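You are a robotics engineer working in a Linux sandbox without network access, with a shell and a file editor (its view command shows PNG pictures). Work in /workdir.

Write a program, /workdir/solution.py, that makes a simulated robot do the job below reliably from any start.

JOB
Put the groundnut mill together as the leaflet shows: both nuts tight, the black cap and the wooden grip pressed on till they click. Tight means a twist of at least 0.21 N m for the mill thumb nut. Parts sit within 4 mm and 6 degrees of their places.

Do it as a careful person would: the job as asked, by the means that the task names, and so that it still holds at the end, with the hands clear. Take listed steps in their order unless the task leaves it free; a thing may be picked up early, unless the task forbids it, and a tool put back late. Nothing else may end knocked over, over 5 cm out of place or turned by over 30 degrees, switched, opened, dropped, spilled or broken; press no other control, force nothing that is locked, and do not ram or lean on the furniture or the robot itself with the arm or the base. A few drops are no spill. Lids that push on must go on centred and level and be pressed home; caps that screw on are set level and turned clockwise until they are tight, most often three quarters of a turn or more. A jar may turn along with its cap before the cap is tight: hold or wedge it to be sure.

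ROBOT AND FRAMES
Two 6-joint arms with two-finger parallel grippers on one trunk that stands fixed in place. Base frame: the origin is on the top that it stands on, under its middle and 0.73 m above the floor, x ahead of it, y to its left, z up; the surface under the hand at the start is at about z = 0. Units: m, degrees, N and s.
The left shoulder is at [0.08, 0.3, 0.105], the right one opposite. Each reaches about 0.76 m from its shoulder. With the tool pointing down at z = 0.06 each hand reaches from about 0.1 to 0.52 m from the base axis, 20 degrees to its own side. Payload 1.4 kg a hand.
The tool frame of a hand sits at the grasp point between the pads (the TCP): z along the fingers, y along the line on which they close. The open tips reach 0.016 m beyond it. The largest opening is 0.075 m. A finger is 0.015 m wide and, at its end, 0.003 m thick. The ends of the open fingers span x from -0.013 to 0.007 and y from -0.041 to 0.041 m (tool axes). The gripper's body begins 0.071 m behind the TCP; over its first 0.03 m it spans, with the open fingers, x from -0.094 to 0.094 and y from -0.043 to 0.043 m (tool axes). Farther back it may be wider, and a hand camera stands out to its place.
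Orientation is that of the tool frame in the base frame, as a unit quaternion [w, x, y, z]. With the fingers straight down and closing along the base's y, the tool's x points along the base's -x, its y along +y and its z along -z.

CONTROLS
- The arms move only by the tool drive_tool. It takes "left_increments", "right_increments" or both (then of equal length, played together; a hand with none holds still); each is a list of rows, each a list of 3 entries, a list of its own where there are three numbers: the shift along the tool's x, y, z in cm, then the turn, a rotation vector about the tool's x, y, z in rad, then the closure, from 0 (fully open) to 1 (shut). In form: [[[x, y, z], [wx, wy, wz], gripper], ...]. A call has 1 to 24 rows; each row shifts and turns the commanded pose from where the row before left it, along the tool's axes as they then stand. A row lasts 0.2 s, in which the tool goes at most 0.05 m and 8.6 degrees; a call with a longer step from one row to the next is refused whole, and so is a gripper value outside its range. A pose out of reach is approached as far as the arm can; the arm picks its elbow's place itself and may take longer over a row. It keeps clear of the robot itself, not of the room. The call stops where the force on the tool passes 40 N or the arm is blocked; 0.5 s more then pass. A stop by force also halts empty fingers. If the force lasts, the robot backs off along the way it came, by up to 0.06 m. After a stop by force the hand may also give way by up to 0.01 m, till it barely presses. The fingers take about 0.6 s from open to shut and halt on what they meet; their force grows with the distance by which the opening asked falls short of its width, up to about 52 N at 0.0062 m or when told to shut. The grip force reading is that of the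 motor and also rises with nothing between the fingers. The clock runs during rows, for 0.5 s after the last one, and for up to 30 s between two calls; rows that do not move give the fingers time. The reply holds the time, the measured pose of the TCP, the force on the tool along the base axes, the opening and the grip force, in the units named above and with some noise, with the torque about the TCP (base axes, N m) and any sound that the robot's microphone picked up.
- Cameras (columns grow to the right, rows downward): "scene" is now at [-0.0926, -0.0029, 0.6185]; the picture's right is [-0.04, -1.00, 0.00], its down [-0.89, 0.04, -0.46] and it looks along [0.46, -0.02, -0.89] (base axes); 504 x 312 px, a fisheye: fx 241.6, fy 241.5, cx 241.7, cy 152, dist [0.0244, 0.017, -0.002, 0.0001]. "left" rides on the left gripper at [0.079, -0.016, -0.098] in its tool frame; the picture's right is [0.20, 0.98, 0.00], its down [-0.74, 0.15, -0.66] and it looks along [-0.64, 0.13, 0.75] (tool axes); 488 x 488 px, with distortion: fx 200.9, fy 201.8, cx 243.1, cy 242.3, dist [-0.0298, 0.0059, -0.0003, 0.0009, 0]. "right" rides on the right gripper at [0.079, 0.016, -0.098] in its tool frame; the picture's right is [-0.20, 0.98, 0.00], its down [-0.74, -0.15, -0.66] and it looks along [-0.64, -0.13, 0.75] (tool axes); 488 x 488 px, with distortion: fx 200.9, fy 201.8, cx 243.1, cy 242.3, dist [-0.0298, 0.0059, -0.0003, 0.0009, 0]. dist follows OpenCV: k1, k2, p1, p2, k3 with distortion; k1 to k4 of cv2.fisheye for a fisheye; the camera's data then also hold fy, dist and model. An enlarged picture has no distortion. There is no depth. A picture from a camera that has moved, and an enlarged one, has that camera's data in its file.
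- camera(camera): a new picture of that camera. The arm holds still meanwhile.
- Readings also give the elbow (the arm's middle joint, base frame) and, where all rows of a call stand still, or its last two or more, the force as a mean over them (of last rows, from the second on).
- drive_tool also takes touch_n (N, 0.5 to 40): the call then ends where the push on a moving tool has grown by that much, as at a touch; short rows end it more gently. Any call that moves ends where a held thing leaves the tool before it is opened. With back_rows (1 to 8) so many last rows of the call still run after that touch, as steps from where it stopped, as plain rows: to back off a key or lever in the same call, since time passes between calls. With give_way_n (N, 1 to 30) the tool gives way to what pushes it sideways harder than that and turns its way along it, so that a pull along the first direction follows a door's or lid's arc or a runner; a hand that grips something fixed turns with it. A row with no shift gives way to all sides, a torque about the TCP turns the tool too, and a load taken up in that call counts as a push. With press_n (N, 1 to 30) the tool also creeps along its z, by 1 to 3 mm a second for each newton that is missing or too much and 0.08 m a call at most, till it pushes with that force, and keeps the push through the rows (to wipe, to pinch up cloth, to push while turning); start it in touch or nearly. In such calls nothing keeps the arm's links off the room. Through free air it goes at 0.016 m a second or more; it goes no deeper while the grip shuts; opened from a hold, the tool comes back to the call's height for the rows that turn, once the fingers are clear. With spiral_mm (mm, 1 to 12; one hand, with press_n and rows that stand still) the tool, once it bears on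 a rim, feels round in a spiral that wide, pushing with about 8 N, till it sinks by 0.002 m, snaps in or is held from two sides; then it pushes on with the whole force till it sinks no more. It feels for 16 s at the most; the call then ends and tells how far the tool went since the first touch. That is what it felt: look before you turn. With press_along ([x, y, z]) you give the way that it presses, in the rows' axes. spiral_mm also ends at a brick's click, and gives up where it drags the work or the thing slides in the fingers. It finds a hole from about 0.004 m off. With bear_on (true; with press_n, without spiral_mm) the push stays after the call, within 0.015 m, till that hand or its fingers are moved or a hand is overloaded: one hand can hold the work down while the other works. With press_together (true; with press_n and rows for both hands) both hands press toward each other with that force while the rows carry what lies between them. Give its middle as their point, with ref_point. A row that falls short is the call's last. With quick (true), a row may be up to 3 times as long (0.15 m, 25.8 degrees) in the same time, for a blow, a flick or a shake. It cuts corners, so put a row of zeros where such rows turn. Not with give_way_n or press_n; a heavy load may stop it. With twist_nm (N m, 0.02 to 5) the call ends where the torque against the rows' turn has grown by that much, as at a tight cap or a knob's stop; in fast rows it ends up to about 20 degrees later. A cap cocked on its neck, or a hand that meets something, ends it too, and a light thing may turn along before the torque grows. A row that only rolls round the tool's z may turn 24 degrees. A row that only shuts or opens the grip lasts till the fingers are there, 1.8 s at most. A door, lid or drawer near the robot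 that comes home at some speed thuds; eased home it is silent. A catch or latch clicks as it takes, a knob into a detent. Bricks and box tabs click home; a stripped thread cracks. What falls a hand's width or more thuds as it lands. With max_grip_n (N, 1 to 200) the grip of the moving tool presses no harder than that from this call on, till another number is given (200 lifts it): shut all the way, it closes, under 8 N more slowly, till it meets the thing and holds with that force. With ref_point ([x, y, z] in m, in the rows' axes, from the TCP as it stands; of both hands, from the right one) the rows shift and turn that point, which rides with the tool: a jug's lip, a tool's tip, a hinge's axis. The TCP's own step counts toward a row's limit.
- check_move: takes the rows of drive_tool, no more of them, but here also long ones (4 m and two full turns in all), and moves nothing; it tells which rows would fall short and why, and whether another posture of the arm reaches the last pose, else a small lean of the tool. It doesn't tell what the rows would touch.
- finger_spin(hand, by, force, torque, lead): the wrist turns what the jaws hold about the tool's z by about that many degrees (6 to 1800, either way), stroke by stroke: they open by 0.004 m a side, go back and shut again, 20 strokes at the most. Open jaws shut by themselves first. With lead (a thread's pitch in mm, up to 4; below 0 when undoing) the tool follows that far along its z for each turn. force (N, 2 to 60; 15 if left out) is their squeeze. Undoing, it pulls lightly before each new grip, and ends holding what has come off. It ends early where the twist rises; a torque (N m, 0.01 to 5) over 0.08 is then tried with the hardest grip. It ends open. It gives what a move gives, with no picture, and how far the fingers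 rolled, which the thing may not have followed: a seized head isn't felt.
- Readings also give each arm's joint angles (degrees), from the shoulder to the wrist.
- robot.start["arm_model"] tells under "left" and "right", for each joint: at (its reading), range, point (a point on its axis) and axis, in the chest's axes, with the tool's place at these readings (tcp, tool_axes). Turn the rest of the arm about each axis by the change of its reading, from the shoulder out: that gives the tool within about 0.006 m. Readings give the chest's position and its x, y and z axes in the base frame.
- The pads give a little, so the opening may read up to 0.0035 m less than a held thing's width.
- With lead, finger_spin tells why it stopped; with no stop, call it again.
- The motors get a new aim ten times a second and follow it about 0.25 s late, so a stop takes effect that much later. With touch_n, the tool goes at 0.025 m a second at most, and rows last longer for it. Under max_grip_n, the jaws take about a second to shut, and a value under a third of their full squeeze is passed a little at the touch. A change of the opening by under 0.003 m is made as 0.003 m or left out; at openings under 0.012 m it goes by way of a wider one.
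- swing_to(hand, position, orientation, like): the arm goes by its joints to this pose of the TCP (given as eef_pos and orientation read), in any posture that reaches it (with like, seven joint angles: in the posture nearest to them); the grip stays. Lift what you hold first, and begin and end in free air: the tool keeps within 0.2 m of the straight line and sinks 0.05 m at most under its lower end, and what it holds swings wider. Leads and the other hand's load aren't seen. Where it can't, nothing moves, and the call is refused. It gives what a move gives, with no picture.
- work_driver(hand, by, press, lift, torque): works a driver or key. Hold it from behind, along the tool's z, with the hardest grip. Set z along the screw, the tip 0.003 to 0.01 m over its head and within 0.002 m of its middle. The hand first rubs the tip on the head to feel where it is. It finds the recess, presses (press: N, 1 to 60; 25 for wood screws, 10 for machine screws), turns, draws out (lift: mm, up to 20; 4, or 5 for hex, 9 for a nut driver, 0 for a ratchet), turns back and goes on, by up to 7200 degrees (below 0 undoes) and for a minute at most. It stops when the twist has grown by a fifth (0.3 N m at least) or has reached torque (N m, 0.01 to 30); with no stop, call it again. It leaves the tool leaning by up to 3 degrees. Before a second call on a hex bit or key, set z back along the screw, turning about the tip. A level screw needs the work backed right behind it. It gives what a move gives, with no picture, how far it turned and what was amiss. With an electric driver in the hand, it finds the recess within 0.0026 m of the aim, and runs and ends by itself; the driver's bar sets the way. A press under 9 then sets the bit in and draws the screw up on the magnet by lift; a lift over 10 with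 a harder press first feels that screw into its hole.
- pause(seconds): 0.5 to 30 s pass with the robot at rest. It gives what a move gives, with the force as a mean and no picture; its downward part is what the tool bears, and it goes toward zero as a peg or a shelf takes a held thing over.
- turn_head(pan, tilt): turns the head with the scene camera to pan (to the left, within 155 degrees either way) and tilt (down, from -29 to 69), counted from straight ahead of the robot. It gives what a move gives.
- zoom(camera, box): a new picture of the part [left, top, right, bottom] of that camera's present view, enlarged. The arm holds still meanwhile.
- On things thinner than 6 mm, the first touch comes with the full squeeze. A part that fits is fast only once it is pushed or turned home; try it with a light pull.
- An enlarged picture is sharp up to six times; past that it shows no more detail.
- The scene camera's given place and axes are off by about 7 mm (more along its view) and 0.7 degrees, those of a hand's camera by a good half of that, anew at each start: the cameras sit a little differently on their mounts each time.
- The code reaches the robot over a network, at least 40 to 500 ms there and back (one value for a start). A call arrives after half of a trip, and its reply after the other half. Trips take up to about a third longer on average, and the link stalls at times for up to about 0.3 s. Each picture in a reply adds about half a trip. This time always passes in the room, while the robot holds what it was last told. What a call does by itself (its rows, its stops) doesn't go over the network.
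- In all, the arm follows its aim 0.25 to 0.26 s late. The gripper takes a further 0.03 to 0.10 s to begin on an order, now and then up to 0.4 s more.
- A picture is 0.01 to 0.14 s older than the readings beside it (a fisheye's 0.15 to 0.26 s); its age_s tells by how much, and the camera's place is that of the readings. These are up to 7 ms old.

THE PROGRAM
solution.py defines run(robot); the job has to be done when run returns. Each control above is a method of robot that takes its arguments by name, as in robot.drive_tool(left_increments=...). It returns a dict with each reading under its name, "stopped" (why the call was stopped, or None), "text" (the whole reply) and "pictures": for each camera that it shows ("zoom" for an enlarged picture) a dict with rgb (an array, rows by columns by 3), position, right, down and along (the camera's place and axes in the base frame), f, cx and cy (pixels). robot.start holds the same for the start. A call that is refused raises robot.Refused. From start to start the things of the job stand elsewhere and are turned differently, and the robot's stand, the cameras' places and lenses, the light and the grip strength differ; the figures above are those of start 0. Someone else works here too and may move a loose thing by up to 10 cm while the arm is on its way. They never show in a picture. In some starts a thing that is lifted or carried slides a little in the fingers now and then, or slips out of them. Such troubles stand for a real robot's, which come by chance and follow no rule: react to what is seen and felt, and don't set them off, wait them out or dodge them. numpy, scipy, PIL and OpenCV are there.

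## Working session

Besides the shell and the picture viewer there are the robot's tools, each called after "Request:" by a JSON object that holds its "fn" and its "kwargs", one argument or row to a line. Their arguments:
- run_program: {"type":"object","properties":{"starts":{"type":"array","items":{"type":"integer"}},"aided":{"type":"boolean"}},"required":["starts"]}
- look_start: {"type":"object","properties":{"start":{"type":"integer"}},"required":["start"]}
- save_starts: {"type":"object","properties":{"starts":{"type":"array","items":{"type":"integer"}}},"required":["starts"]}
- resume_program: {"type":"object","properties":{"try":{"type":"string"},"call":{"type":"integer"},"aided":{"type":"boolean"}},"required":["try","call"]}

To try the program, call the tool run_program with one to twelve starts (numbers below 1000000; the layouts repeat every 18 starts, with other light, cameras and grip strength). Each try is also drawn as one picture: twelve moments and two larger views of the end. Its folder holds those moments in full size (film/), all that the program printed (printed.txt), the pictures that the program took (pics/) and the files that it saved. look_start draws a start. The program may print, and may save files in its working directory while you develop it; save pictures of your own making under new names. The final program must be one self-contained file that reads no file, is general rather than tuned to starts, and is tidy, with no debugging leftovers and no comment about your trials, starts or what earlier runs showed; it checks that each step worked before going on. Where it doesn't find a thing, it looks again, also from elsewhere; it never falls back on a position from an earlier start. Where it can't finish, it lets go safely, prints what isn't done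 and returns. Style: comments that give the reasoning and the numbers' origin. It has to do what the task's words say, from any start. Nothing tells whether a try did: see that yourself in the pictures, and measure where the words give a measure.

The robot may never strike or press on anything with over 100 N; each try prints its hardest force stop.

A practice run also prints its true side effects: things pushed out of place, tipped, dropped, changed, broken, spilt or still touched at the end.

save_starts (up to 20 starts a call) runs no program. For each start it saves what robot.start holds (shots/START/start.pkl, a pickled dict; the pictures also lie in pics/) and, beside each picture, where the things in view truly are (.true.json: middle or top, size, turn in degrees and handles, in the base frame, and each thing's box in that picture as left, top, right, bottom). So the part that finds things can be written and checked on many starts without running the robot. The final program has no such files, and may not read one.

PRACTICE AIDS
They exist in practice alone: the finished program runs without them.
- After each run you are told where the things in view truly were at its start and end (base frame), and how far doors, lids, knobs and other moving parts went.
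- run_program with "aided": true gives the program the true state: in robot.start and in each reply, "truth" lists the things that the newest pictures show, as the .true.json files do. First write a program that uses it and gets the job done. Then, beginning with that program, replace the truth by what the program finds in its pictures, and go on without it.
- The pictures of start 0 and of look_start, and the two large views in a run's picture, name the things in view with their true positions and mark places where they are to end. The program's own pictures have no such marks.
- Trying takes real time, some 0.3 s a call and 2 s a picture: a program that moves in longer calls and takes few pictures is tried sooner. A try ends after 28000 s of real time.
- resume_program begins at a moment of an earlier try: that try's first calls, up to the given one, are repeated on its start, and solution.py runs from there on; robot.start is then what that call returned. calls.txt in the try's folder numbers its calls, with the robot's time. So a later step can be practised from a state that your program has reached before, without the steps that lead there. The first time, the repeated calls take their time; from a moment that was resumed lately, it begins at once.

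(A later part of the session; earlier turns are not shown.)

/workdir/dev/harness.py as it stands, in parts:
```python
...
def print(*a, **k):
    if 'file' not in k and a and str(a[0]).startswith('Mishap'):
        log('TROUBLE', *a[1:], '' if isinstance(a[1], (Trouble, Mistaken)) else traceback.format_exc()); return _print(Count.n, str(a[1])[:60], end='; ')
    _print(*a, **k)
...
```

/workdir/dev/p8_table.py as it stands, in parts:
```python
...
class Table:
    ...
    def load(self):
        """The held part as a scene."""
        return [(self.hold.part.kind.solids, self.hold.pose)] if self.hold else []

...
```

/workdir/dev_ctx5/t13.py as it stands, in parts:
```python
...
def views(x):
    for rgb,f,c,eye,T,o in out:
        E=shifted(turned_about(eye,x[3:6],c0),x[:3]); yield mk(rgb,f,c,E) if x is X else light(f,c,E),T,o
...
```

View /workdir/runs/057_start140/film.png

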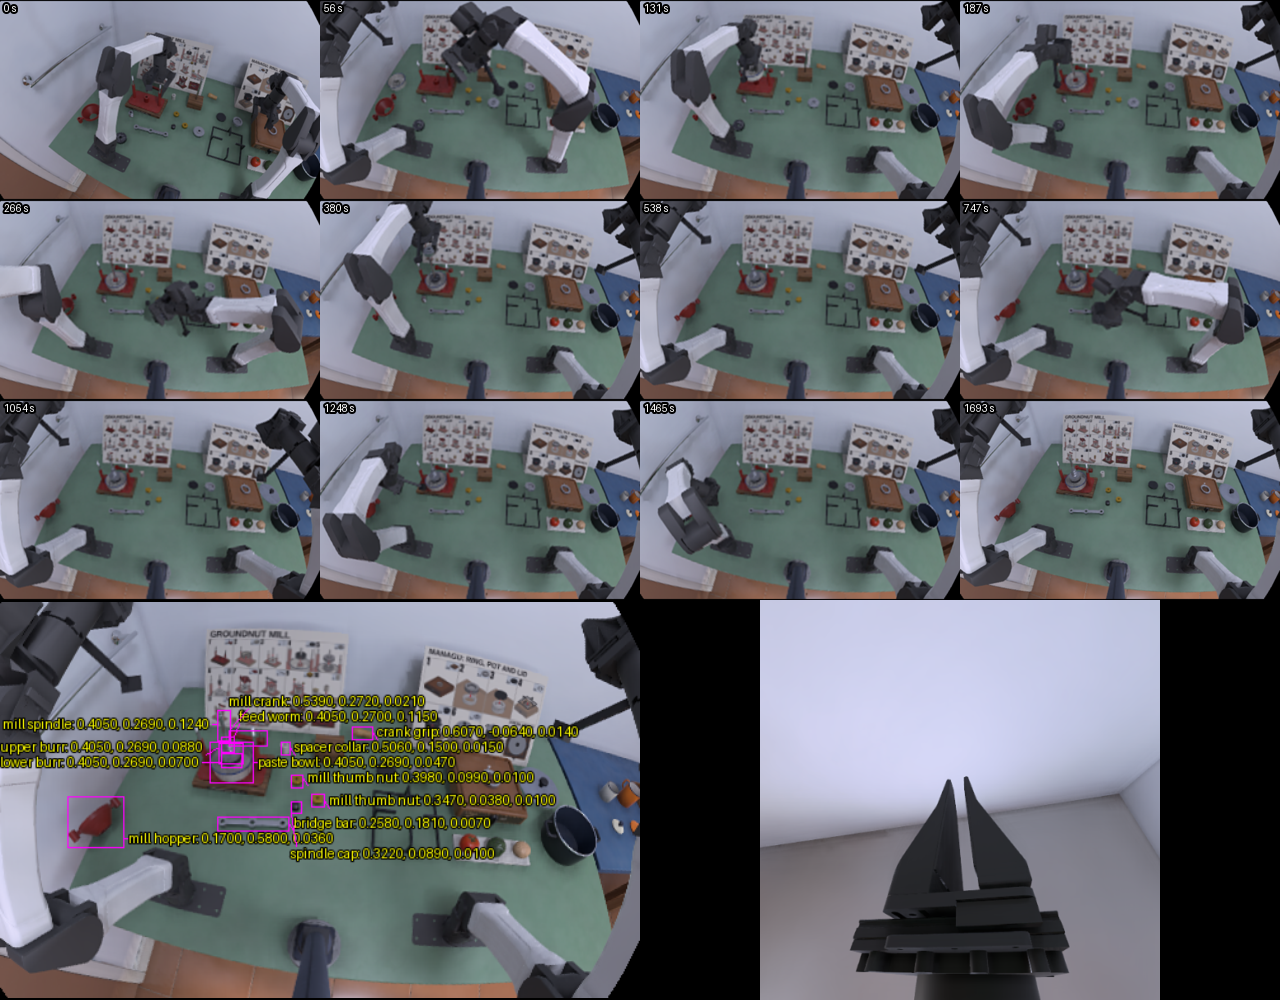

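```bash
cd /workdir; ls -ld --time-style=full-iso runs/057_start*/film.png | cut -c24-; cd dev; W=200 ./lg 057_start142 725 925 'get_bearings|see_hold|travel|   sag|second_eye|learn' | head -150
```

```text
t 1408858 1970-01-01 00:00:00.000000000 +0000 runs/057_start132/film.png
t 1394048 1970-01-01 00:00:00.000000000 +0000 runs/057_start133/film.png
t 1380190 1970-01-01 00:00:00.000000000 +0000 runs/057_start134/film.png
t 1399536 1970-01-01 00:00:00.000000000 +0000 runs/057_start135/film.png
t 1377092 1970-01-01 00:00:00.000000000 +0000 runs/057_start136/film.png
t 1447598 1970-01-01 00:00:00.000000000 +0000 runs/057_start137/film.png
t 1467656 1970-01-01 00:00:00.000000000 +0000 runs/057_start138/film.png
t 1361243 1970-01-01 00:00:00.000000000 +0000 runs/057_start139/film.png
t 1390238 1970-01-01 00:00:00.000000000 +0000 runs/057_start140/film.png
t 1414790 1970-01-01 00:00:00.000000000 +0000 runs/057_start141/film.png
t 1393116 1970-01-01 00:00:00.000000000 +0000 runs/057_start142/film.png
t 1363399 1970-01-01 00:00:00.000000000 +0000 runs/057_start143/film.png
[725] see_handle peg sup 0.65 d [-0.91 0.7 0.08] r [-0.16 -0.35 -1.49]
[725] see_handle peg sup 0.65 d [ 1.37 0.58 -0.2 ] r [ 0.31 -0.3 -2.99]
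[725] see_handle peg sup 0.65 d [ 1.77 0.55 -0.33] r [ 0.22 -0.34 2.78]
[725] see_handle peg sup 0.65 d [ 1.03 0.61 -0.08] r [ 0.39 -0.25 -8.78]
[725] HANDLE [-47.28 -95.06 71.84] [ 0.42 2.75 -1.83] [403, 223, 209] yaw -91 tilt 2
[725] === TAKE grip left merit 0.75 at [264.64 -6.53 13.56] head -69 tilt 3 -> head 20 tilt 90 pt [ 0. 0. 20.] twist 0 skew 0 SEAT
[726] drive l 19 [270.3 6.7 72.4] F [-5 6 -1] M [-0.05 -0.06 0.04] o 40.1 g 0 
[727] drive l 1 [270.1 7.1 73. ] F [-4 6 -2] M [-0.02 -0.07 0.03] o 42.9 g 0 
[728] sight grip sup 0.78 d [-0.16 -5.58 2.65] r [-0.93 -0.35 0.3 ]
[729] drive l 4 [272.4 -0.2 53.8] F [0 1 2] M [ 0.02 0.05 -0.04] o 42.9 g 0 
[730] drive l 2 [265.6 4.9 53.1] F [ 2 -2 2] M [-0.04 -0.05 -0.04] o 42.9 g 0 
[731] drive l 2 [267.1 2.8 53.5] F [-4 6 -2] M [-0.01 -0.07 -0.07] o 42.9 g 0 
[732] sight grip sup 0.68 d [ 0.11 -1.27 -0.34] r [-0.3 -0.11 -0.09]
[733] drive l 4 {'touch_n': 25} [269.2 -2.2 24.4] F [-1 0 2] M [0.09 0. 0.02] o 42.9 g 0 
[734] sight grip sup 0.73 d [0.94 0.02 0.46] r [0.32 0.12 0.1 ]
[735] drive l 2 [267. 3.9 23.2] F [-1 3 1] M [-0.05 0.03 -0.01] o 42.9 g 0 
[736] drive l 2 [267.4 1.8 21.5] F [-4 7 0] M [-0.06 0.03 0.01] o 42.9 g 0 
[737] drive l 2 [268.5 2.1 21.5] F [-3 4 -1] M [0.01 0. 0. ] o 42.9 g 0 
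[738] drive l 2 [268.9 1. 22.6] F [-2 5 -1] M [-0.04 -0.01 -0.01] o 42.9 g 0 
[739] drive l 1 [268.9 0.2 23. ] F [-2 3 0] M [-0.07 0. 0. ] o 23.9 g 53 
[740] drive l 7 [269.3 -0.7 78.3] F [ 1 1 -4] M [-0.05 0. -0.01] o 23.9 g 53 
[742] drive l 24 [408.4 142.2 272.8] F [ 3 -3 2] M [ 0.1 0.09 -0.05] o 23.9 g 53 
[743] drive l 9 [397.2 174.5 265. ] F [-1 0 2] M [ 0.17 0.1 -0.03] o 23.9 g 53 
[747] OBS grip [ 0.95 -95.56 245.21] lean [-3.11 -1.87] yaw 20.6 TRUE [403, 176, 274] yaw -161 tilt 1
[748] drive l 2 [396.8 176.9 255. ] F [ 0 0 -4] M [-0.03 -0.05 0.07] o 23.9 g 53 
[753] see_peg crank sup 0.55 d [-2.86 -0.66 -0.06] r [0.03 0.29 0.03]
[753] see_peg crank sup 0.55 d [-2.85 -0.64 -0.07] r [0.02 0.29 0.04]
[753] see_peg crank sup 0.55 d [-2.85 -0.65 -0.06] r [0.03 0.28 0.03]
[753] PEG [-3.67 -2.06 -4.35] TRUE [404, 270, 124] yaw 29 tilt 1
[753] OBS grip [ 3.86 -90.89 236.93] lean [ 2.23 -0.01] yaw 19.0 TRUE [403, 178, 263] yaw -162 tilt 3
[754] drive l 2 [392.6 174.6 251.8] F [1 0 2] M [ 0.03 0.06 -0.04] o 23.8 g 53 
[755] drive l 2 [390.9 172.3 251.9] F [1 1 3] M [-0.01 0.05 -0.03] o 23.8 g 54 
[756] drive l 2 [390.9 172.6 251.4] F [0 0 2] M [ 0.01 0.09 -0.08] o 23.8 g 53 
[761] see_peg crank sup 0.53 d [-2.59 -0.87 -0.05] r [ 0.14 -0.82 -0.08]
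[761] see_peg crank sup 0.53 d [-2.59 -0.88 -0.04] r [ 0.14 -0.82 -0.09]
[761] see_peg crank sup 0.53 d [-2.59 -0.87 -0.04] r [ 0.15 -0.82 -0.09]
[761] PEG [-4.32 -2.36 -4.6 ] TRUE [404, 270, 124] yaw 29 tilt 1
[761] OBS grip [ 1.34 -92.58 235.9 ] lean [0.4 0.2] yaw 20.2 TRUE [398, 175, 259] yaw -161 tilt 2
[762] drive l 2 [389.8 171.3 249.1] F [1 0 2] M [ 0.02 0.02 -0.03] o 23.8 g 53 
[763] drive l 2 [388.8 171.1 247.3] F [ 2 -1 2] M [ 0.05 0.09 -0.05] o 23.8 g 53 
[764] drive l 2 [388.7 171.8 247.2] F [ 4 -3 1] M [0.04 0.06 0. ] o 23.8 g 53 
[765] drive l 2 [387.9 170.7 247.7] F [ 2 -1 -1] M [ 0.04 0.04 -0.04] o 23.8 g 53 
[770] see_peg crank sup 0.52 d [-2.47 -0.7 -0.03] r [ 0.19 -0.81 0.17]
[770] see_peg crank sup 0.52 d [-2.48 -0.71 -0.04] r [ 0.18 -0.81 0.17]
[770] see_peg crank sup 0.53 d [-2.46 -0.72 -0.07] r [ 0.13 -0.79 0.19]
[770] PEG [-3.7 -2.21 -4.6 ] TRUE [404, 270, 124] yaw 29 tilt 1
[770] OBS grip [ -2.83 -95.13 232.33] lean [-0.06 -0.29] yaw 19.9 TRUE [395, 173, 257] yaw -161 tilt 1
[771] drive l 2 [390.1 172.8 248.6] F [-4 3 -2] M [ 0.02 0.05 -0.01] o 23.8 g 53 
[772] drive l 2 [390.3 172.3 249.8] F [-2 2 -2] M [0.02 0.03 0.02] o 23.8 g 53 
[773] drive l 2 [390.1 171.6 249.9] F [-2 1 -2] M [ 0.03 0.03 -0.01] o 23.8 g 53 
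[778] see_peg crank sup 0.54 d [-2.65 -0.88 0.12] r [ 0.39 -1.07 -0.19]
[778] see_peg crank sup 0.54 d [-2.65 -0.88 0.12] r [ 0.39 -1.07 -0.19]
[778] see_peg crank sup 0.54 d [-2.65 -0.88 0.12] r [ 0.39 -1.07 -0.19]
[778] PEG [-4.7 -2.52 -4.87] TRUE [404, 270, 124] yaw 29 tilt 1
[778] OBS grip [ 0.34 -94.36 234.69] lean [ 0.62 -0.37] yaw 20.0 TRUE [397, 173, 259] yaw -161 tilt 1
[779] drive l 4 [390.6 170.5 245.7] F [0 1 5] M [ 0.1 0.05 -0.07] o 23.8 g 53 
[784] see_peg crank sup 0.52 d [-1.97 -0.58 0.23] r [ 0.41 -0.18 -0.11]
[784] see_peg crank sup 0.52 d [-1.97 -0.58 0.23] r [ 0.41 -0.18 -0.11]
[784] see_peg crank sup 0.52 d [-1.97 -0.58 0.23] r [ 0.41 -0.2 -0.11]
[784] PEG [-3.35 -2.23 -4.74] TRUE [405, 270, 124] yaw 28 tilt 1
[784] OBS grip [ -2.48 -95.84 231.08] lean [-0.41 -0.31] yaw 19.8 TRUE [397, 172, 255] yaw -161 tilt 1
[785] drive l 3 [390.3 170. 249.7] F [ 1 0 -2] M [ 0. -0.01 -0.03] o 23.8 g 53 
[790] see_peg crank sup 0.53 d [-1.77 -0.99 0.21] r [ 0.42 -0.69 -0.37]
[790] see_peg crank sup 0.53 d [-1.77 -0.98 0.2 ] r [ 0.41 -0.68 -0.36]
[790] see_peg crank sup 0.53 d [-1.77 -0.98 0.2 ] r [ 0.41 -0.66 -0.36]
[790] PEG [-3.85 -2.62 -4.79] TRUE [405, 270, 124] yaw 28 tilt 1
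[790] OBS grip [ -1.52 -95.52 234.93] lean [-0.49 -0.08] yaw 19.9 TRUE [397, 172, 260] yaw -161 tilt 2
[791] drive l 2 [391.6 172. 251.6] F [-2 1 -2] M [-0.08 -0.02 0.01] o 23.8 g 52 
[792] drive l 2 [391.2 171.5 250.3] F [ 0 1 -1] M [-0.03 -0.06 0.02] o 23.8 g 53 
[793] drive l 2 [391.4 171.2 249.8] F [-1 0 1] M [ 0.01 -0.02 0.01] o 23.8 g 53 
[794] drive l 2 [391.2 170.7 248.4] F [ 1 -1 1] M [ 0. -0.02 0.01] o 23.8 g 53 
[799] see_peg crank sup 0.54 d [-1.72 -1. 0.15] r [ 0.21 -0.35 -0.15]
[799] see_peg crank sup 0.54 d [-1.72 -1.02 0.15] r [ 0.21 -0.36 -0.16]
[799] see_peg crank sup 0.54 d [-1.75 -0.98 0.19] r [ 0.24 -0.31 -0.13]
[799] PEG [-3.27 -2.54 -4.49] TRUE [405, 270, 124] yaw 28 tilt 1
[799] OBS grip [ -1.93 -94.75 231.95] lean [ 0.11 -0.58] yaw 20.1 TRUE [397, 173, 256] yaw -161 tilt 1
[800] drive l 2 [391.9 172.7 248.5] F [-3 1 -3] M [-0.01 -0.02 0.04] o 23.8 g 53 
[801] drive l 2 [392.1 170.7 248.8] F [-2 2 -1] M [-0.02 -0.04 -0.01] o 23.8 g 53 
[802] drive l 2 [392.3 171.4 249.1] F [ 0 0 -2] M [-0.04 -0.04 -0.04] o 23.8 g 53 
[807] see_peg crank sup 0.55 d [-1.66 -0.97 0.08] r [ 0.19 -0.32 -0.12]
[807] see_peg crank sup 0.55 d [-1.67 -0.97 0.08] r [ 0.19 -0.31 -0.12]
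[807] see_peg crank sup 0.55 d [-1.66 -0.97 0.07] r [ 0.19 -0.32 -0.11]
[807] PEG [-3.13 -2.48 -4.53] TRUE [405, 270, 124] yaw 28 tilt 1
[807] OBS grip [ -0.61 -94.56 233.76] lean [-0.01 -0.44] yaw 20.2 TRUE [399, 173, 258] yaw -161 tilt 2
[808] drive l 4 [392.8 170.7 242.3] F [0 0 4] M [0.01 0.01 0.05] o 23.8 g 53 heard: pop
[813] see_peg crank sup 0.56 d [-1.71 -0.48 0.82] r [ 2.2 -0.34 -0.08]
[813] see_peg crank sup 0.56 d [-1.71 -0.52 0.82] r [ 2.21 -0.33 -0.11]
[813] see_peg crank sup 0.57 d [-1.7 -0.51 0.82] r [ 2.21 -0.33 -0.11]
[813] PEG [-3.15 -3.24 -7.19] TRUE [405, 270, 124] yaw 29 tilt 1
[813] OBS grip [ -2.66 -94.54 230.89] lean [-0.4 -0.36] yaw 19.8 TRUE [400, 173, 252] yaw -160 tilt 2
[814] drive l 3 [391.8 171.6 248.9] F [-3 3 -3] M [-0.01 -0.03 0.02] o 23.8 g 53 
[819] see_peg crank sup 0.58 d [-1.85 -0.9 0.78] r [ 1.42 -0.86 -0.38]
[819] see_peg crank sup 0.58 d [-1.86 -0.89 0.77] r [ 1.4 -0.81 -0.37]
[819] see_peg crank sup 0.58 d [-1.86 -0.88 0.76] r [ 1.36 -0.74 -0.35]
[819] PEG [-3.97 -3.09 -5.85] TRUE [405, 270, 124] yaw 29 tilt 1
[819] OBS grip [ -3.5 -93.94 235.49] lean [-0.62 -0. ] yaw 19.6 TRUE [399, 174, 259] yaw -160 tilt 2
[820] drive l 2 [397.9 170.4 243.7] F [-2 2 0] M [-0.01 -0.02 0.04] o 23.8 g 53 
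[821] drive l 2 [395.9 171.2 247.9] F [-3 4 -2] M [ 0.03 0.08 -0.06] o 23.8 g 53 
[822] drive l 2 [396.7 171.2 249.7] F [-3 4 -3] M [ 0.02 0.03 -0.03] o 23.8 g 53 
[823] drive l 2 [396.9 171.7 249.3] F [ 1 -1 3] M [ 0.03 0.08 -0.02] o 23.8 g 53 
[828] see_peg crank sup 0.58 d [-1.84 -0.82 0.78] r [ 1.28 -0.66 -0.18]
[828] see_peg crank sup 0.59 d [-1.84 -0.84 0.79] r [ 1.3 -0.69 -0.19]
[828] see_peg crank sup 0.58 d [-1.84 -0.83 0.79] r [ 1.29 -0.69 -0.19]
[828] PEG [-3.65 -3.02 -5.69] TRUE [405, 270, 124] yaw 29 tilt 1
[828] OBS grip [ 0.81 -94.96 235.45] lean [ 0.07 -0.17] yaw 20.2 TRUE [404, 174, 258] yaw -160 tilt 2
[829] drive l 2 [398.6 172.7 247.7] F [-4 2 -3] M [ 0.01 0.01 -0.02] o 23.6 g 52 
[830] drive l 2 [398.5 172.8 247.6] F [ 2 -2 2] M [ 0.03 0.02 -0.03] o 23.6 g 54 
[831] drive l 2 [398.1 172.1 247.7] F [-1 2 0] M [ 0.04 0.02 -0.05] o 23.6 g 53 
[832] drive l 2 [398.1 172.3 247.6] F [ 0 -1 1] M [ 0.01 0.06 -0.06] o 23.6 g 53 
[837] see_peg crank sup 0.59 d [-1.87 -0.78 0.83] r [ 1.4 -0.53 -0.17]
[837] see_peg crank sup 0.59 d [-1.88 -0.78 0.83] r [ 1.4 -0.5 -0.17]
[837] see_peg crank sup 0.60 d [-1.87 -0.84 0.83] r [ 1.41 -0.5 -0.21]
[837] PEG [-3.6 -3.09 -5.84] TRUE [405, 270, 124] yaw 29 tilt 1
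[837] OBS grip [ 2.15 -94.12 233.89] lean [ 0.49 -0.35] yaw 20.6 TRUE [405, 174, 256] yaw -159 tilt 2
[838] drive l 4 [398.1 172.4 238.6] F [1 0 1] M [-0.01 0. 0. ] o 23.6 g 53 
[843] see_peg crank sup 0.58 d [-1.34 -0.28 0.37] r [ 1.4 -0.31 -0.01]
[843] see_peg crank sup 0.58 d [-1.34 -0.28 0.37] r [ 1.4 -0.3 -0.01]
[843] see_peg crank sup 0.58 d [-1.34 -0.28 0.37] r [ 1.4 -0.31 -0. ]
[843] PEG [-2.61 -2.55 -6.27] TRUE [405, 270, 124] yaw 29 tilt 1
[843] OBS grip [ 2.13 -93.35 224.96] lean [ 1.22 -1.53] yaw 21.1 TRUE [405, 174, 246] yaw -159 tilt 3
[844] drive l 5 {'touch_n': 12} [395.7 172.5 221.6] F [ 0 -2 6] M [0.34 0.04 0.09] o 23.6 g 53 
[846] OBS grip [ -2.88 -95.65 202.47] lean [-0.13 -0.89] yaw 20.2 TRUE [403, 176, 231] yaw -160 tilt 2
[846] LOWERED True -4.0
[847] drive l 1 [396.3 169.8 219.7] F [0 0 0] M [-0.01 -0.07 0.03] o 41.6 g 0 
[848] drive l 5 [395.3 171.2 251.4] F [ 0 1 -4] M [-0.1 -0.1 0.07] o 41.6 g 0 
[849] drive l 24 [333.3 280.4 258.4] F [ 3 -2 2] M [ 0. -0.07 0.02] o 41.6 g 0 
[850] drive l 1 [332.4 279.9 258.4] F [-1 -1 -5] M [ 0.03 -0.09 0.03] o 41.6 g 0 
[852] see_handle peg sup 0.68 d [ 1.3 0.16 -0.01] r [ 1.14 -0.51 -0.91]
[852] see_handle peg sup 0.67 d [ 2.64 0.71 -0.26] r [ 1.45 -0.66 -1.7 ]
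[852] see_handle peg sup 0.68 d [ 3.06 0.7 -0.35] r [ 1.35 -0.8 4.03]
[852] see_handle peg sup 0.67 d [ 2.33 0.72 -0.19] r [ 1.52 -0.55 -7.51]
[852] HANDLE [-50.44 -96.28 79.05] [ 0.93 3.9 -2.74] [404, 223, 208] yaw -91 tilt 4
[853] drive l 4 [340.6 279.1 257.1] F [2 0 1] M [-0.01 0.07 0.05] o 41.6 g 0 
[854] RISE grip 0.1 sup 0.85 TRUE [402, 174, 228] yaw -155 tilt 4
[855] drive l 4 [340.3 279.8 257.8] F [-2 -1 -3] M [ 0.03 -0.04 0.09] o 41.6 g 0 
[857] see_handle peg sup 0.69 d [-0.06 -0.11 0.12] r [ 0.17 -0.26 0.43]
[857] see_handle peg sup 0.68 d [2.15 0.71 0.03] r [ 1.64 -0.89 -0.85]
[857] see_handle peg sup 0.68 d [ 2.43 0.72 -0.04] r [ 1.53 -1.02 4.94]
[857] see_handle peg sup 0.67 d [1.72 0.73 0.16] r [ 1.74 -0.72 -6.59]
[857] HANDLE [-43.9 -94.65 77.22] [ 1.17 4.08 -2.3 ] [404, 223, 208] yaw -91 tilt 4
[858] drive l 19 [298.8 303.8 530.7] F [ 0 -3 -1] M [0.06 0.11 0.07] o 41.6 g 0 
[859] drive r 24 [435.2 79.5 241.6] F [0 0 3] M [-0.06 0.13 -0.05] o 47.1 g 0 
[860] drive r 5 [399.9 106.1 209.4] F [ 1 -1 3] M [-0.06 0.13 -0.07] o 47.1 g 0 
[861] drive r 1 [399.5 106.3 209.4] F [0 0 3] M [-0.08 0.15 -0.02] o 75.0 g 0 
[863] see_handle peg sup 0.56 d [-3.18 1.32 0.54] r [0.51 0.73 1.15]
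[863] see_handle peg sup 0.56 d [0.28 1.79 0.03] r [ 1.96 -0.35 -0.59]
[863] see_handle peg sup 0.56 d [0.29 1.83 0.04] r [ 1.94 -0.45 5.39]
[863] see_handle peg sup 0.27 d [ 0.88 -2.66 0.21] r [ 2.12 0.22 -3.55]
[863] HANDLE [ 6.36 -2.63 72.9 ] [ 0.39 4.58 -1.18] [404, 223, 208] yaw -91 tilt 4
[864] drive r 4 [404.1 128.2 212.2] F [-5 -6 0] M [ 0.1 -0.12 0.07] o 75.0 g 0 
```

```bash
cd /workdir/dev; W=220 ./lg 057_start142 655 682 'get_bearings|see_hold|travel|   sag|second_eye|learn|see_lean|see_handle' ; echo ......; W=220 ./lg 057_start142 892 942 'get_bearings|see_hold|travel|   sag|second_eye|learn|see_lean|see_handle'; grep -h "pop" ../runs/0[45]*/log.txt | head
```

```text
[655] drive l 2 [402.5 274.6 234.2] F [ 3 -1 0] M [ 0.05 0.06 -0.02] o 21.1 g 53 
[656] drive l 2 [402.4 275.4 234.3] F [4 0 2] M [0.05 0.07 0.03] o 21.1 g 53 
[658] PEG [-1.14 -1.07 0.03] TRUE [404, 270, 124] yaw -38 tilt 0
[658] OBS cap [ -1.71 0.24 220.41] lean [0.55 0.82] yaw -39.5 TRUE [402, 271, 230] yaw -83 tilt 3
[659] drive l 2 [403.6 276.3 233.3] F [4 1 3] M [-0.09 0.09 -0.03] o 21.1 g 53 
[660] drive l 2 [403.4 275.8 233.2] F [2 1 1] M [-0.12 0.09 0.01] o 21.1 g 54 
[661] drive l 2 [402.8 275.3 234.3] F [3 2 3] M [-0.11 0.04 0. ] o 21.1 g 53 
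[663] PEG [-1.03 -1.06 0.04] TRUE [404, 270, 124] yaw -38 tilt 0
[663] OBS cap [ -1.17 2.22 220.57] lean [-0.23 -1.09] yaw -39.9 TRUE [402, 272, 230] yaw -84 tilt 2
[664] drive l 2 [402.7 272.9 233.6] F [3 1 3] M [0.09 0.06 0. ] o 21.1 g 53 
[665] drive l 2 [402.8 273.6 233.6] F [0 0 1] M [0.07 0.05 0.02] o 21.1 g 53 
[667] PEG [-1.15 -1.24 0.07] TRUE [404, 270, 124] yaw -38 tilt 0
[667] OBS cap [ -1.37 -1.03 220.23] lean [-0.29 0.34] yaw -40.3 TRUE [402, 269, 230] yaw -84 tilt 3
[668] drive l 4 [404.5 273.7 224.4] F [ 0 -1 3] M [ 0.05 -0.01 -0.02] o 21.1 g 52 
[670] PEG [-0.31 -0.4 -0. ] TRUE [404, 270, 124] yaw -38 tilt 0
[670] OBS cap [ -0.83 -2.01 211.03] lean [1.11 0.78] yaw -40.2 TRUE [404, 269, 221] yaw -84 tilt 3
[671] drive l 2 {'touch_n': 12} [404.9 274.7 220.4] F [4 1 4] M [-0.07 0.09 -0.04] o 21.1 g 53 
[672] OBS cap [ -0.55 -1.06 206.79] lean [-0.02 0.82] yaw -40.1 TRUE [404, 270, 217] yaw -84 tilt 3
[672] LOWERED True 0.3
[673] drive l 3 [405.9 274.3 218.7] F [ 1 2 10] M [ 0.02 0.09 -0.04] o 21.1 g 53 
[674] drive l 3 [406.7 274.9 217.3] F [-5 1 13] M [-0.01 -0.02 0.03] o 21.1 g 52 
[675] drive l 3 [406.3 275.5 213.2] F [-2 -1 16] M [-0.08 -0.11 0.01] o 21.1 g 53 
[676] drive l 3 [404.6 276.1 209.7] F [ 0 0 24] M [ 0.06 -0.01 0.01] o 21.1 g 53 heard: snap
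[677] drive l 5 [406.1 275.8 219.4] F [ 2 0 -2] M [ 0. -0.06 -0.07] o 21.1 g 53 
[678] drive l 1 [406.2 276.1 219.9] F [ 1 0 -2] M [-0.05 -0.03 -0.06] o 40.1 g 0 
[679] drive l 4 [402.9 275.4 239.9] F [-5 -1 -5] M [-0.06 -0.1 -0.06] o 40.1 g 0 
[680] drive l 15 [339.5 283.7 255.7] F [4 0 2] M [-0.01 -0.08 -0.07] o 40.1 g 0 
[681] RISE cap -0.4 sup 0.65 TRUE [404, 269, 216] yaw -85 tilt 1
[681] #### saved 12 cpu 211
[682] drive l 4 [338.9 277.4 256.7] F [-1 1 -3] M [ 0.07 0.09 -0.02] o 40.1 g 0 
......
[892] drive r 3 [409.8 166.7 217.7] F [-6 -6 1] M [ 0.04 -0.01 -0.04] o 75.0 g 0 
[894] HANDLE [0.73 0.88 9.39] [-0.14 4.76 -0.76] [404, 223, 208] yaw -91 tilt 4
[895] drive r 2 [409.6 167.2 217.9] F [-4 -4 2] M [0.01 0.03 0.03] o 75.0 g 0 
[896] drive r 1 [409.7 167.2 217.2] F [-1 -1 0] M [-0.01 0.11 0.01] o 70.7 g 52 heard: snap
[897] drive r 1 [410.1 167.1 217.5] F [-4 -4 0] M [ 0. -0.02 -0.03] o 75.0 g 0 
[898] drive r 2 [409.9 167.5 216.5] F [-4 -3 2] M [-0.04 0. 0.01] o 75.0 g 0 
[899] drive r 7 [407.8 122.8 208.7] F [ 5 5 -2] M [ 0. 0.01 -0.01] o 75.0 g 0 
[900] drive r 24 [371.4 125.3 225.6] F [-5 -6 -4] M [ 0.07 -0.08 0.06] o 75.0 g 0 
[901] drive r 13 [276.3 57.6 266.1] F [-4 -8 -7] M [ 0.09 -0.03 0.07] o 75.0 g 0 
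[903] HANDLE [-114.81 -48.43 130.56] [ 0.02 4.2 -0.42] [404, 223, 208] yaw -91 tilt 4
[903] === TAKE cap left merit 0.58 at [404.31 267.94 214.5 ] head 30 tilt 39 -> head 30 tilt 39 pt [ 0. 0. 11.] twist 0 skew 0 SEAT
[904] drive r 21 [ 297.4 -298.3 536.2] F [1 2 3] M [ 0.06 0.13 -0.06] o 75.0 g 0 
[905] drive l 19 [403.6 266.1 268.5] F [-5 4 -5] M [-0.04 -0.07 -0.11] o 41.6 g 0 
[907] sight cap sup 0.70 d [ 1.02 -1.22 0.87] r [0.11 0.14 0. ]
[908] drive l 3 [404.1 267.9 249.3] F [ 5 -2 4] M [-0.12 0.09 -0.01] o 41.6 g 0 
[909] drive l 2 [402.8 267.4 249.4] F [ 6 -2 4] M [-0.03 0.08 0. ] o 41.6 g 0 
[911] sight cap sup 0.72 d [ 0.14 -1.45 1.57] r [0.17 0.09 0. ]
[912] drive l 4 {'touch_n': 25} [401.5 268.6 226. ] F [1 0 0] M [-0.05 0. 0.02] o 41.6 g 0 
[914] sight cap sup 0.61 d [ 0.11 -1.48 1.54] r [ 0.16 0.1 -0.03]
[915] drive l 2 [401.7 269. 224.5] F [ 2 -1 1] M [0.01 0.07 0.03] o 41.6 g 0 
[916] drive l 1 [401.7 267.4 224.3] F [-2 1 -1] M [-0.03 0.02 -0.03] o 21.1 g 53 
[917] OBS cap [ -0.19 -1.35 205.92] lean [ 0.33 -0.51] yaw 30.0 TRUE [405, 269, 216] yaw -17 tilt 1
[918] drive l 2 {'touch_n': 12} [401.8 269.5 224.3] F [ 3 -2 0] M [0.1 0.07 0.05] o 21.1 g 53 
[919] OBS cap [ -0.16 -0.89 205.89] lean [ 0.48 -0.27] yaw 29.3 TRUE [405, 269, 216] yaw -18 tilt 0
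[919] LOWERED True -0.6
[920] drive l 3 [402. 269.4 223.3] F [ 3 -2 8] M [0.01 0. 0.1 ] o 21.1 g 53 
[921] drive l 3 [401.8 268.9 221.9] F [-4 0 11] M [-0.08 0.02 0.06] o 21.1 g 52 
[922] drive l 3 [401.6 268.9 219. ] F [-2 -1 17] M [-0.11 0.03 0.04] o 21.1 g 53 
[923] drive l 3 [401. 269. 215.7] F [-3 0 19] M [-0.09 -0.1 0. ] o 21.1 g 53 
[924] drive l 3 [400.3 268.9 214.1] F [ 1 -2 32] M [-0.19 0.07 0.05] o 21.1 g 53 
[925] drive l 3 [401.2 268.9 212.7] F [-8 0 31] M [-0.3 -0.28 -0.02] o 21.1 g 52 
[926] drive l 3 [403.6 270. 221.9] F [-7 0 14] M [-0.25 0.11 0.02] o 21.1 g 53 3 (left hand): the force on the tool passed its limit at 42 N (the readings are from after the stop) 
[927] drive l 5 [403.8 269.9 222.4] F [-7 0 7] M [-0.19 -0.18 0.04] o 21.1 g 53 
[928] OBS cap [ 1.42 0.04 205.61] lean [ 1.22 -0.62] yaw 29.0 TRUE [407, 270, 216] yaw -19 tilt 1
[929] drive l 3 [403.4 269.3 217.2] F [-1 -1 20] M [-0.15 0.13 0.11] o 21.1 g 53 
[930] drive l 3 [401.7 269.3 213. ] F [-2 -1 38] M [-0.41 -0.18 0.05] o 21.1 g 53 
[931] drive l 3 [404.3 270. 219.6] F [-4 0 10] M [-0.07 -0.07 0.01] o 21.1 g 53 3 (left hand): the force on the tool passed its limit at 49 N (the readings are from after the stop) 
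[932] drive l 5 [404.3 269.9 222.3] F [-6 1 3] M [-0.06 -0.27 -0.02] o 21.1 g 53 
[933] OBS cap [ 1.63 0.2 205.86] lean [ 1.25 -0.88] yaw 28.6 TRUE [407, 270, 216] yaw -19 tilt 1
[934] drive l 3 [402.4 269.8 214.8] F [-6 -1 22] M [-0.02 -0.39 0.02] o 21.1 g 53 
[935] drive l 3 [404.3 269.7 220.5] F [-5 0 12] M [-0.14 -0.05 -0.04] o 21.1 g 53 3 (left hand): the force on the tool passed its limit at 50 N (the readings are from after the stop) 
[936] drive l 5 [404. 269.9 222.3] F [-3 -1 9] M [ 0. -0.13 -0.01] o 21.1 g 53 
[937] OBS cap [ 1.85 0.41 205.78] lean [ 0.66 -1.1 ] yaw 28.6 TRUE [407, 270, 216] yaw -19 tilt 1
[938] drive l 1 [401. 267.9 217.4] F [-1 -1 1] M [ 0.07 -0.09 -0.02] o 40.1 g 0 
[939] drive l 4 [400.7 267.1 236.7] F [-3 2 -3] M [ 0.01 -0.1 -0.02] o 40.1 g 0 
[940] drive l 10 [339. 282.2 256.8] F [ 3 -1 0] M [-0.01 -0.08 0.04] o 40.1 g 0 
[942] HANDLE [-46.93 -97.45 74.22] [-0.14 3.52 -2.33] [404, 223, 208] yaw -92 tilt 4
[942] === TAKE cap left merit 0.60 at [404.31 267.94 214.5 ] head 10 tilt 34 -> head 10 tilt 34 pt [ 0. 0. 11.] twist 0 skew 0 SEAT
[754]    drive r 1  [385.5 -84.4 234.9] F [-3 -1 -1] M [ 0.01 -0.08 -0.04] o 70.6 g 57  heard: snap, pop
[778]    drive r 4  [411.7 -30.2 248.9] F [-1  0  3] M [ 0.03 -0.04  0.01] o 26.6 g 51  heard: pop
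[818]    drive r 3  [412.9 -29.7 213.7] F [-8 -3  1] M [-0.09  0.12  0.09] o 70.6 g 58  heard: pop
[1012]    drive r 3  [420.3 167.8 213.9] F [ -8 -10   2] M [-0.04  0.16  0.2 ] o 70.3 g 60  heard: pop
[727]    drive l 4  [345.  -87.4 271.8] F [-2  9 -6] M [-0.05 -0.07  0.06] o 27.0 g 58  heard: pop
[756]    drive r 2  [348.5 -73.1 254.2] F [ 2 -1  3] M [-0.03 -0.01  0.05] o 23.7 g 55  heard: pop
[810]    drive r 1  [384.7 -35.9 244.7] F [-2 -1 -2] M [ 0.01 -0.12 -0.01] o 70.6 g 56  heard: snap, pop
[808]    drive l 4  [392.8 170.7 242.3] F [0 0 4] M [0.01 0.01 0.05] o 23.8 g 53  heard: pop
```

```bash
cd /workdir/dev; cat > /tmp/t.py <<'EOF'
import pickle
f=open('/workdir/runs/057_start142/views.pkl','rb'); last=None
while True:
    try: d=pickle.load(f)
    except EOFError: break
    if d['n']<660 or d['n']>1000: continue
    s=[(t['name'],t['centre'],t['tilt'],{k:v for k,v in t.items() if k not in('name','centre','tilt','box','size','yaw','handles')}) for t in d['truth'] if t['name'] in('spindle cap','mill crank','crank grip')]
    s=str([(a[:12],[round(x*1000,1) for x in b],c) for a,b,c,e in s])
    if s!=last: print(d['n'],s)
    last=s
EOF
python /tmp/t.py | tail -60
```

```text
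662 [('mill crank', [361.0, 252.0, 208.0], 4), ('spindle cap', [402.0, 273.0, 230.0], 2), ('crank grip', [265.0, -5.0, 14.0], 87)]
663 [('mill crank', [361.0, 252.0, 208.0], 4), ('spindle cap', [402.0, 272.0, 230.0], 2), ('crank grip', [265.0, -5.0, 14.0], 87)]
666 [('mill crank', [361.0, 252.0, 208.0], 4), ('spindle cap', [402.0, 269.0, 230.0], 3), ('crank grip', [265.0, -5.0, 14.0], 87)]
669 [('mill crank', [361.0, 252.0, 208.0], 4), ('spindle cap', [404.0, 269.0, 221.0], 3), ('crank grip', [265.0, -5.0, 14.0], 87)]
672 [('mill crank', [362.0, 252.0, 208.0], 4), ('spindle cap', [404.0, 270.0, 217.0], 3), ('crank grip', [265.0, -5.0, 14.0], 87)]
681 [('mill crank', [361.0, 252.0, 209.0], 3), ('spindle cap', [404.0, 269.0, 216.0], 1), ('crank grip', [265.0, -5.0, 14.0], 87)]
702 [('mill crank', [395.0, 224.0, 209.0], 2), ('spindle cap', [404.0, 269.0, 216.0], 1), ('crank grip', [265.0, -5.0, 14.0], 87)]
724 [('mill crank', [403.0, 223.0, 209.0], 2), ('spindle cap', [404.0, 269.0, 216.0], 1), ('crank grip', [265.0, -5.0, 14.0], 87)]
741 [('mill crank', [403.0, 223.0, 209.0], 2), ('spindle cap', [404.0, 269.0, 216.0], 1), ('crank grip', [265.0, -6.0, 68.0], 87)]
744 [('mill crank', [403.0, 223.0, 209.0], 2), ('spindle cap', [404.0, 269.0, 216.0], 1), ('crank grip', [403.0, 175.0, 274.0], 1)]
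746 [('mill crank', [403.0, 223.0, 209.0], 2), ('spindle cap', [404.0, 269.0, 216.0], 1), ('crank grip', [403.0, 176.0, 274.0], 1)]
749 [('mill crank', [403.0, 223.0, 209.0], 2), ('spindle cap', [404.0, 269.0, 216.0], 1), ('crank grip', [403.0, 178.0, 261.0], 3)]
750 [('mill crank', [403.0, 223.0, 209.0], 2), ('spindle cap', [404.0, 269.0, 216.0], 1), ('crank grip', [403.0, 178.0, 262.0], 3)]
752 [('mill crank', [403.0, 223.0, 209.0], 2), ('spindle cap', [404.0, 269.0, 216.0], 1), ('crank grip', [403.0, 178.0, 263.0], 3)]
757 [('mill crank', [403.0, 223.0, 209.0], 2), ('spindle cap', [404.0, 269.0, 216.0], 1), ('crank grip', [398.0, 175.0, 260.0], 2)]
760 [('mill crank', [403.0, 223.0, 209.0], 2), ('spindle cap', [404.0, 269.0, 216.0], 1), ('crank grip', [398.0, 175.0, 259.0], 2)]
766 [('mill crank', [403.0, 223.0, 209.0], 2), ('spindle cap', [404.0, 269.0, 216.0], 1), ('crank grip', [395.0, 173.0, 256.0], 1)]
769 [('mill crank', [403.0, 223.0, 209.0], 2), ('spindle cap', [404.0, 269.0, 216.0], 1), ('crank grip', [395.0, 173.0, 257.0], 1)]
774 [('mill crank', [403.0, 223.0, 209.0], 2), ('spindle cap', [404.0, 269.0, 216.0], 1), ('crank grip', [396.0, 173.0, 259.0], 1)]
776 [('mill crank', [403.0, 223.0, 209.0], 2), ('spindle cap', [404.0, 269.0, 216.0], 1), ('crank grip', [397.0, 173.0, 259.0], 1)]
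780 [('mill crank', [403.0, 223.0, 209.0], 3), ('spindle cap', [404.0, 269.0, 216.0], 1), ('crank grip', [397.0, 173.0, 255.0], 1)]
783 [('mill crank', [403.0, 223.0, 209.0], 3), ('spindle cap', [405.0, 269.0, 216.0], 1), ('crank grip', [397.0, 172.0, 255.0], 1)]
786 [('mill crank', [403.0, 223.0, 209.0], 3), ('spindle cap', [405.0, 268.0, 216.0], 1), ('crank grip', [397.0, 172.0, 258.0], 1)]
788 [('mill crank', [403.0, 223.0, 209.0], 3), ('spindle cap', [405.0, 268.0, 216.0], 1), ('crank grip', [397.0, 172.0, 259.0], 2)]
790 [('mill crank', [403.0, 223.0, 209.0], 3), ('spindle cap', [405.0, 268.0, 216.0], 1), ('crank grip', [397.0, 172.0, 260.0], 2)]
795 [('mill crank', [403.0, 223.0, 209.0], 3), ('spindle cap', [405.0, 268.0, 216.0], 1), ('crank grip', [398.0, 173.0, 257.0], 1)]
797 [('mill crank', [403.0, 223.0, 209.0], 3), ('spindle cap', [405.0, 268.0, 216.0], 1), ('crank grip', [398.0, 173.0, 256.0], 1)]
799 [('mill crank', [403.0, 223.0, 209.0], 3), ('spindle cap', [405.0, 268.0, 216.0], 1), ('crank grip', [397.0, 173.0, 256.0], 1)]
803 [('mill crank', [403.0, 223.0, 209.0], 3), ('spindle cap', [405.0, 268.0, 216.0], 1), ('crank grip', [399.0, 173.0, 258.0], 1)]
805 [('mill crank', [403.0, 223.0, 209.0], 3), ('spindle cap', [405.0, 268.0, 216.0], 1), ('crank grip', [399.0, 173.0, 258.0], 2)]
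809 [('mill crank', [404.0, 222.0, 207.0], 5), ('spindle cap', [405.0, 268.0, 216.0], 1), ('crank grip', [400.0, 173.0, 252.0], 1)]
811 [('mill crank', [404.0, 222.0, 207.0], 5), ('spindle cap', [405.0, 268.0, 216.0], 1), ('crank grip', [400.0, 173.0, 252.0], 2)]
815 [('mill crank', [404.0, 223.0, 208.0], 4), ('spindle cap', [405.0, 269.0, 216.0], 1), ('crank grip', [398.0, 174.0, 258.0], 2)]
817 [('mill crank', [404.0, 223.0, 208.0], 4), ('spindle cap', [405.0, 269.0, 216.0], 1), ('crank grip', [399.0, 174.0, 258.0], 2)]
818 [('mill crank', [404.0, 223.0, 208.0], 4), ('spindle cap', [405.0, 269.0, 216.0], 1), ('crank grip', [399.0, 174.0, 259.0], 2)]
824 [('mill crank', [404.0, 223.0, 208.0], 4), ('spindle cap', [405.0, 269.0, 216.0], 1), ('crank grip', [404.0, 173.0, 258.0], 2)]
826 [('mill crank', [404.0, 223.0, 208.0], 4), ('spindle cap', [405.0, 269.0, 216.0], 1), ('crank grip', [404.0, 174.0, 258.0], 2)]
833 [('mill crank', [404.0, 223.0, 208.0], 4), ('spindle cap', [405.0, 269.0, 216.0], 1), ('crank grip', [405.0, 174.0, 256.0], 2)]
839 [('mill crank', [404.0, 223.0, 208.0], 4), ('spindle cap', [405.0, 269.0, 216.0], 1), ('crank grip', [405.0, 174.0, 247.0], 3)]
843 [('mill crank', [404.0, 223.0, 208.0], 4), ('spindle cap', [405.0, 269.0, 216.0], 1), ('crank grip', [405.0, 174.0, 246.0], 3)]
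845 [('mill crank', [404.0, 223.0, 208.0], 4), ('spindle cap', [405.0, 269.0, 216.0], 1), ('crank grip', [403.0, 176.0, 231.0], 2)]
851 [('mill crank', [404.0, 223.0, 208.0], 4), ('spindle cap', [405.0, 269.0, 216.0], 1), ('crank grip', [402.0, 174.0, 228.0], 4)]
887 [('mill crank', [404.0, 223.0, 208.0], 4), ('spindle cap', [405.0, 269.0, 216.0], 1), ('crank grip', [403.0, 175.0, 229.0], 4)]
888 [('mill crank', [404.0, 223.0, 208.0], 4), ('spindle cap', [405.0, 269.0, 216.0], 1), ('crank grip', [403.0, 174.0, 229.0], 4)]
890 [('mill crank', [404.0, 223.0, 208.0], 4), ('spindle cap', [405.0, 269.0, 216.0], 1), ('crank grip', [404.0, 175.0, 228.0], 2)]
893 [('mill crank', [404.0, 223.0, 208.0], 4), ('spindle cap', [405.0, 269.0, 216.0], 1), ('crank grip', [403.0, 174.0, 228.0], 4)]
902 [('mill crank', [404.0, 223.0, 208.0], 4), ('spindle cap', [405.0, 269.0, 216.0], 1), ('crank grip', [404.0, 174.0, 227.0], 4)]
917 [('mill crank', [404.0, 223.0, 208.0], 4), ('spindle cap', [405.0, 269.0, 216.0], 1), ('crank grip', [404.0, 175.0, 228.0], 4)]
919 [('mill crank', [404.0, 223.0, 208.0], 3), ('spindle cap', [405.0, 269.0, 216.0], 0), ('crank grip', [403.0, 175.0, 228.0], 3)]
928 [('mill crank', [405.0, 224.0, 209.0], 3), ('spindle cap', [407.0, 270.0, 216.0], 1), ('crank grip', [403.0, 177.0, 229.0], 3)]
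941 [('mill crank', [404.0, 223.0, 208.0], 4), ('spindle cap', [406.0, 269.0, 216.0], 1), ('crank grip', [403.0, 175.0, 228.0], 4)]
955 [('mill crank', [404.0, 225.0, 209.0], 3), ('spindle cap', [406.0, 271.0, 216.0], 0), ('crank grip', [403.0, 177.0, 229.0], 3)]
957 [('mill crank', [404.0, 225.0, 209.0], 3), ('spindle cap', [406.0, 271.0, 216.0], 0), ('crank grip', [402.0, 177.0, 229.0], 3)]
966 [('mill crank', [405.0, 224.0, 209.0], 3), ('spindle cap', [407.0, 270.0, 216.0], 1), ('crank grip', [403.0, 176.0, 229.0], 3)]
971 [('mill crank', [405.0, 224.0, 208.0], 3), ('spindle cap', [407.0, 270.0, 216.0], 1), ('crank grip', [404.0, 176.0, 228.0], 3)]
979 [('mill crank', [405.0, 224.0, 208.0], 3), ('spindle cap', [407.0, 270.0, 216.0], 1), ('crank grip', [403.0, 176.0, 228.0], 3)]
994 [('mill crank', [405.0, 224.0, 208.0], 3), ('spindle cap', [407.0, 270.0, 216.0], 1), ('crank grip', [404.0, 176.0, 228.0], 3)]
996 [('mill crank', [404.0, 224.0, 209.0], 3), ('spindle cap', [405.0, 270.0, 216.0], 0), ('crank grip', [403.0, 176.0, 229.0], 3)]
```

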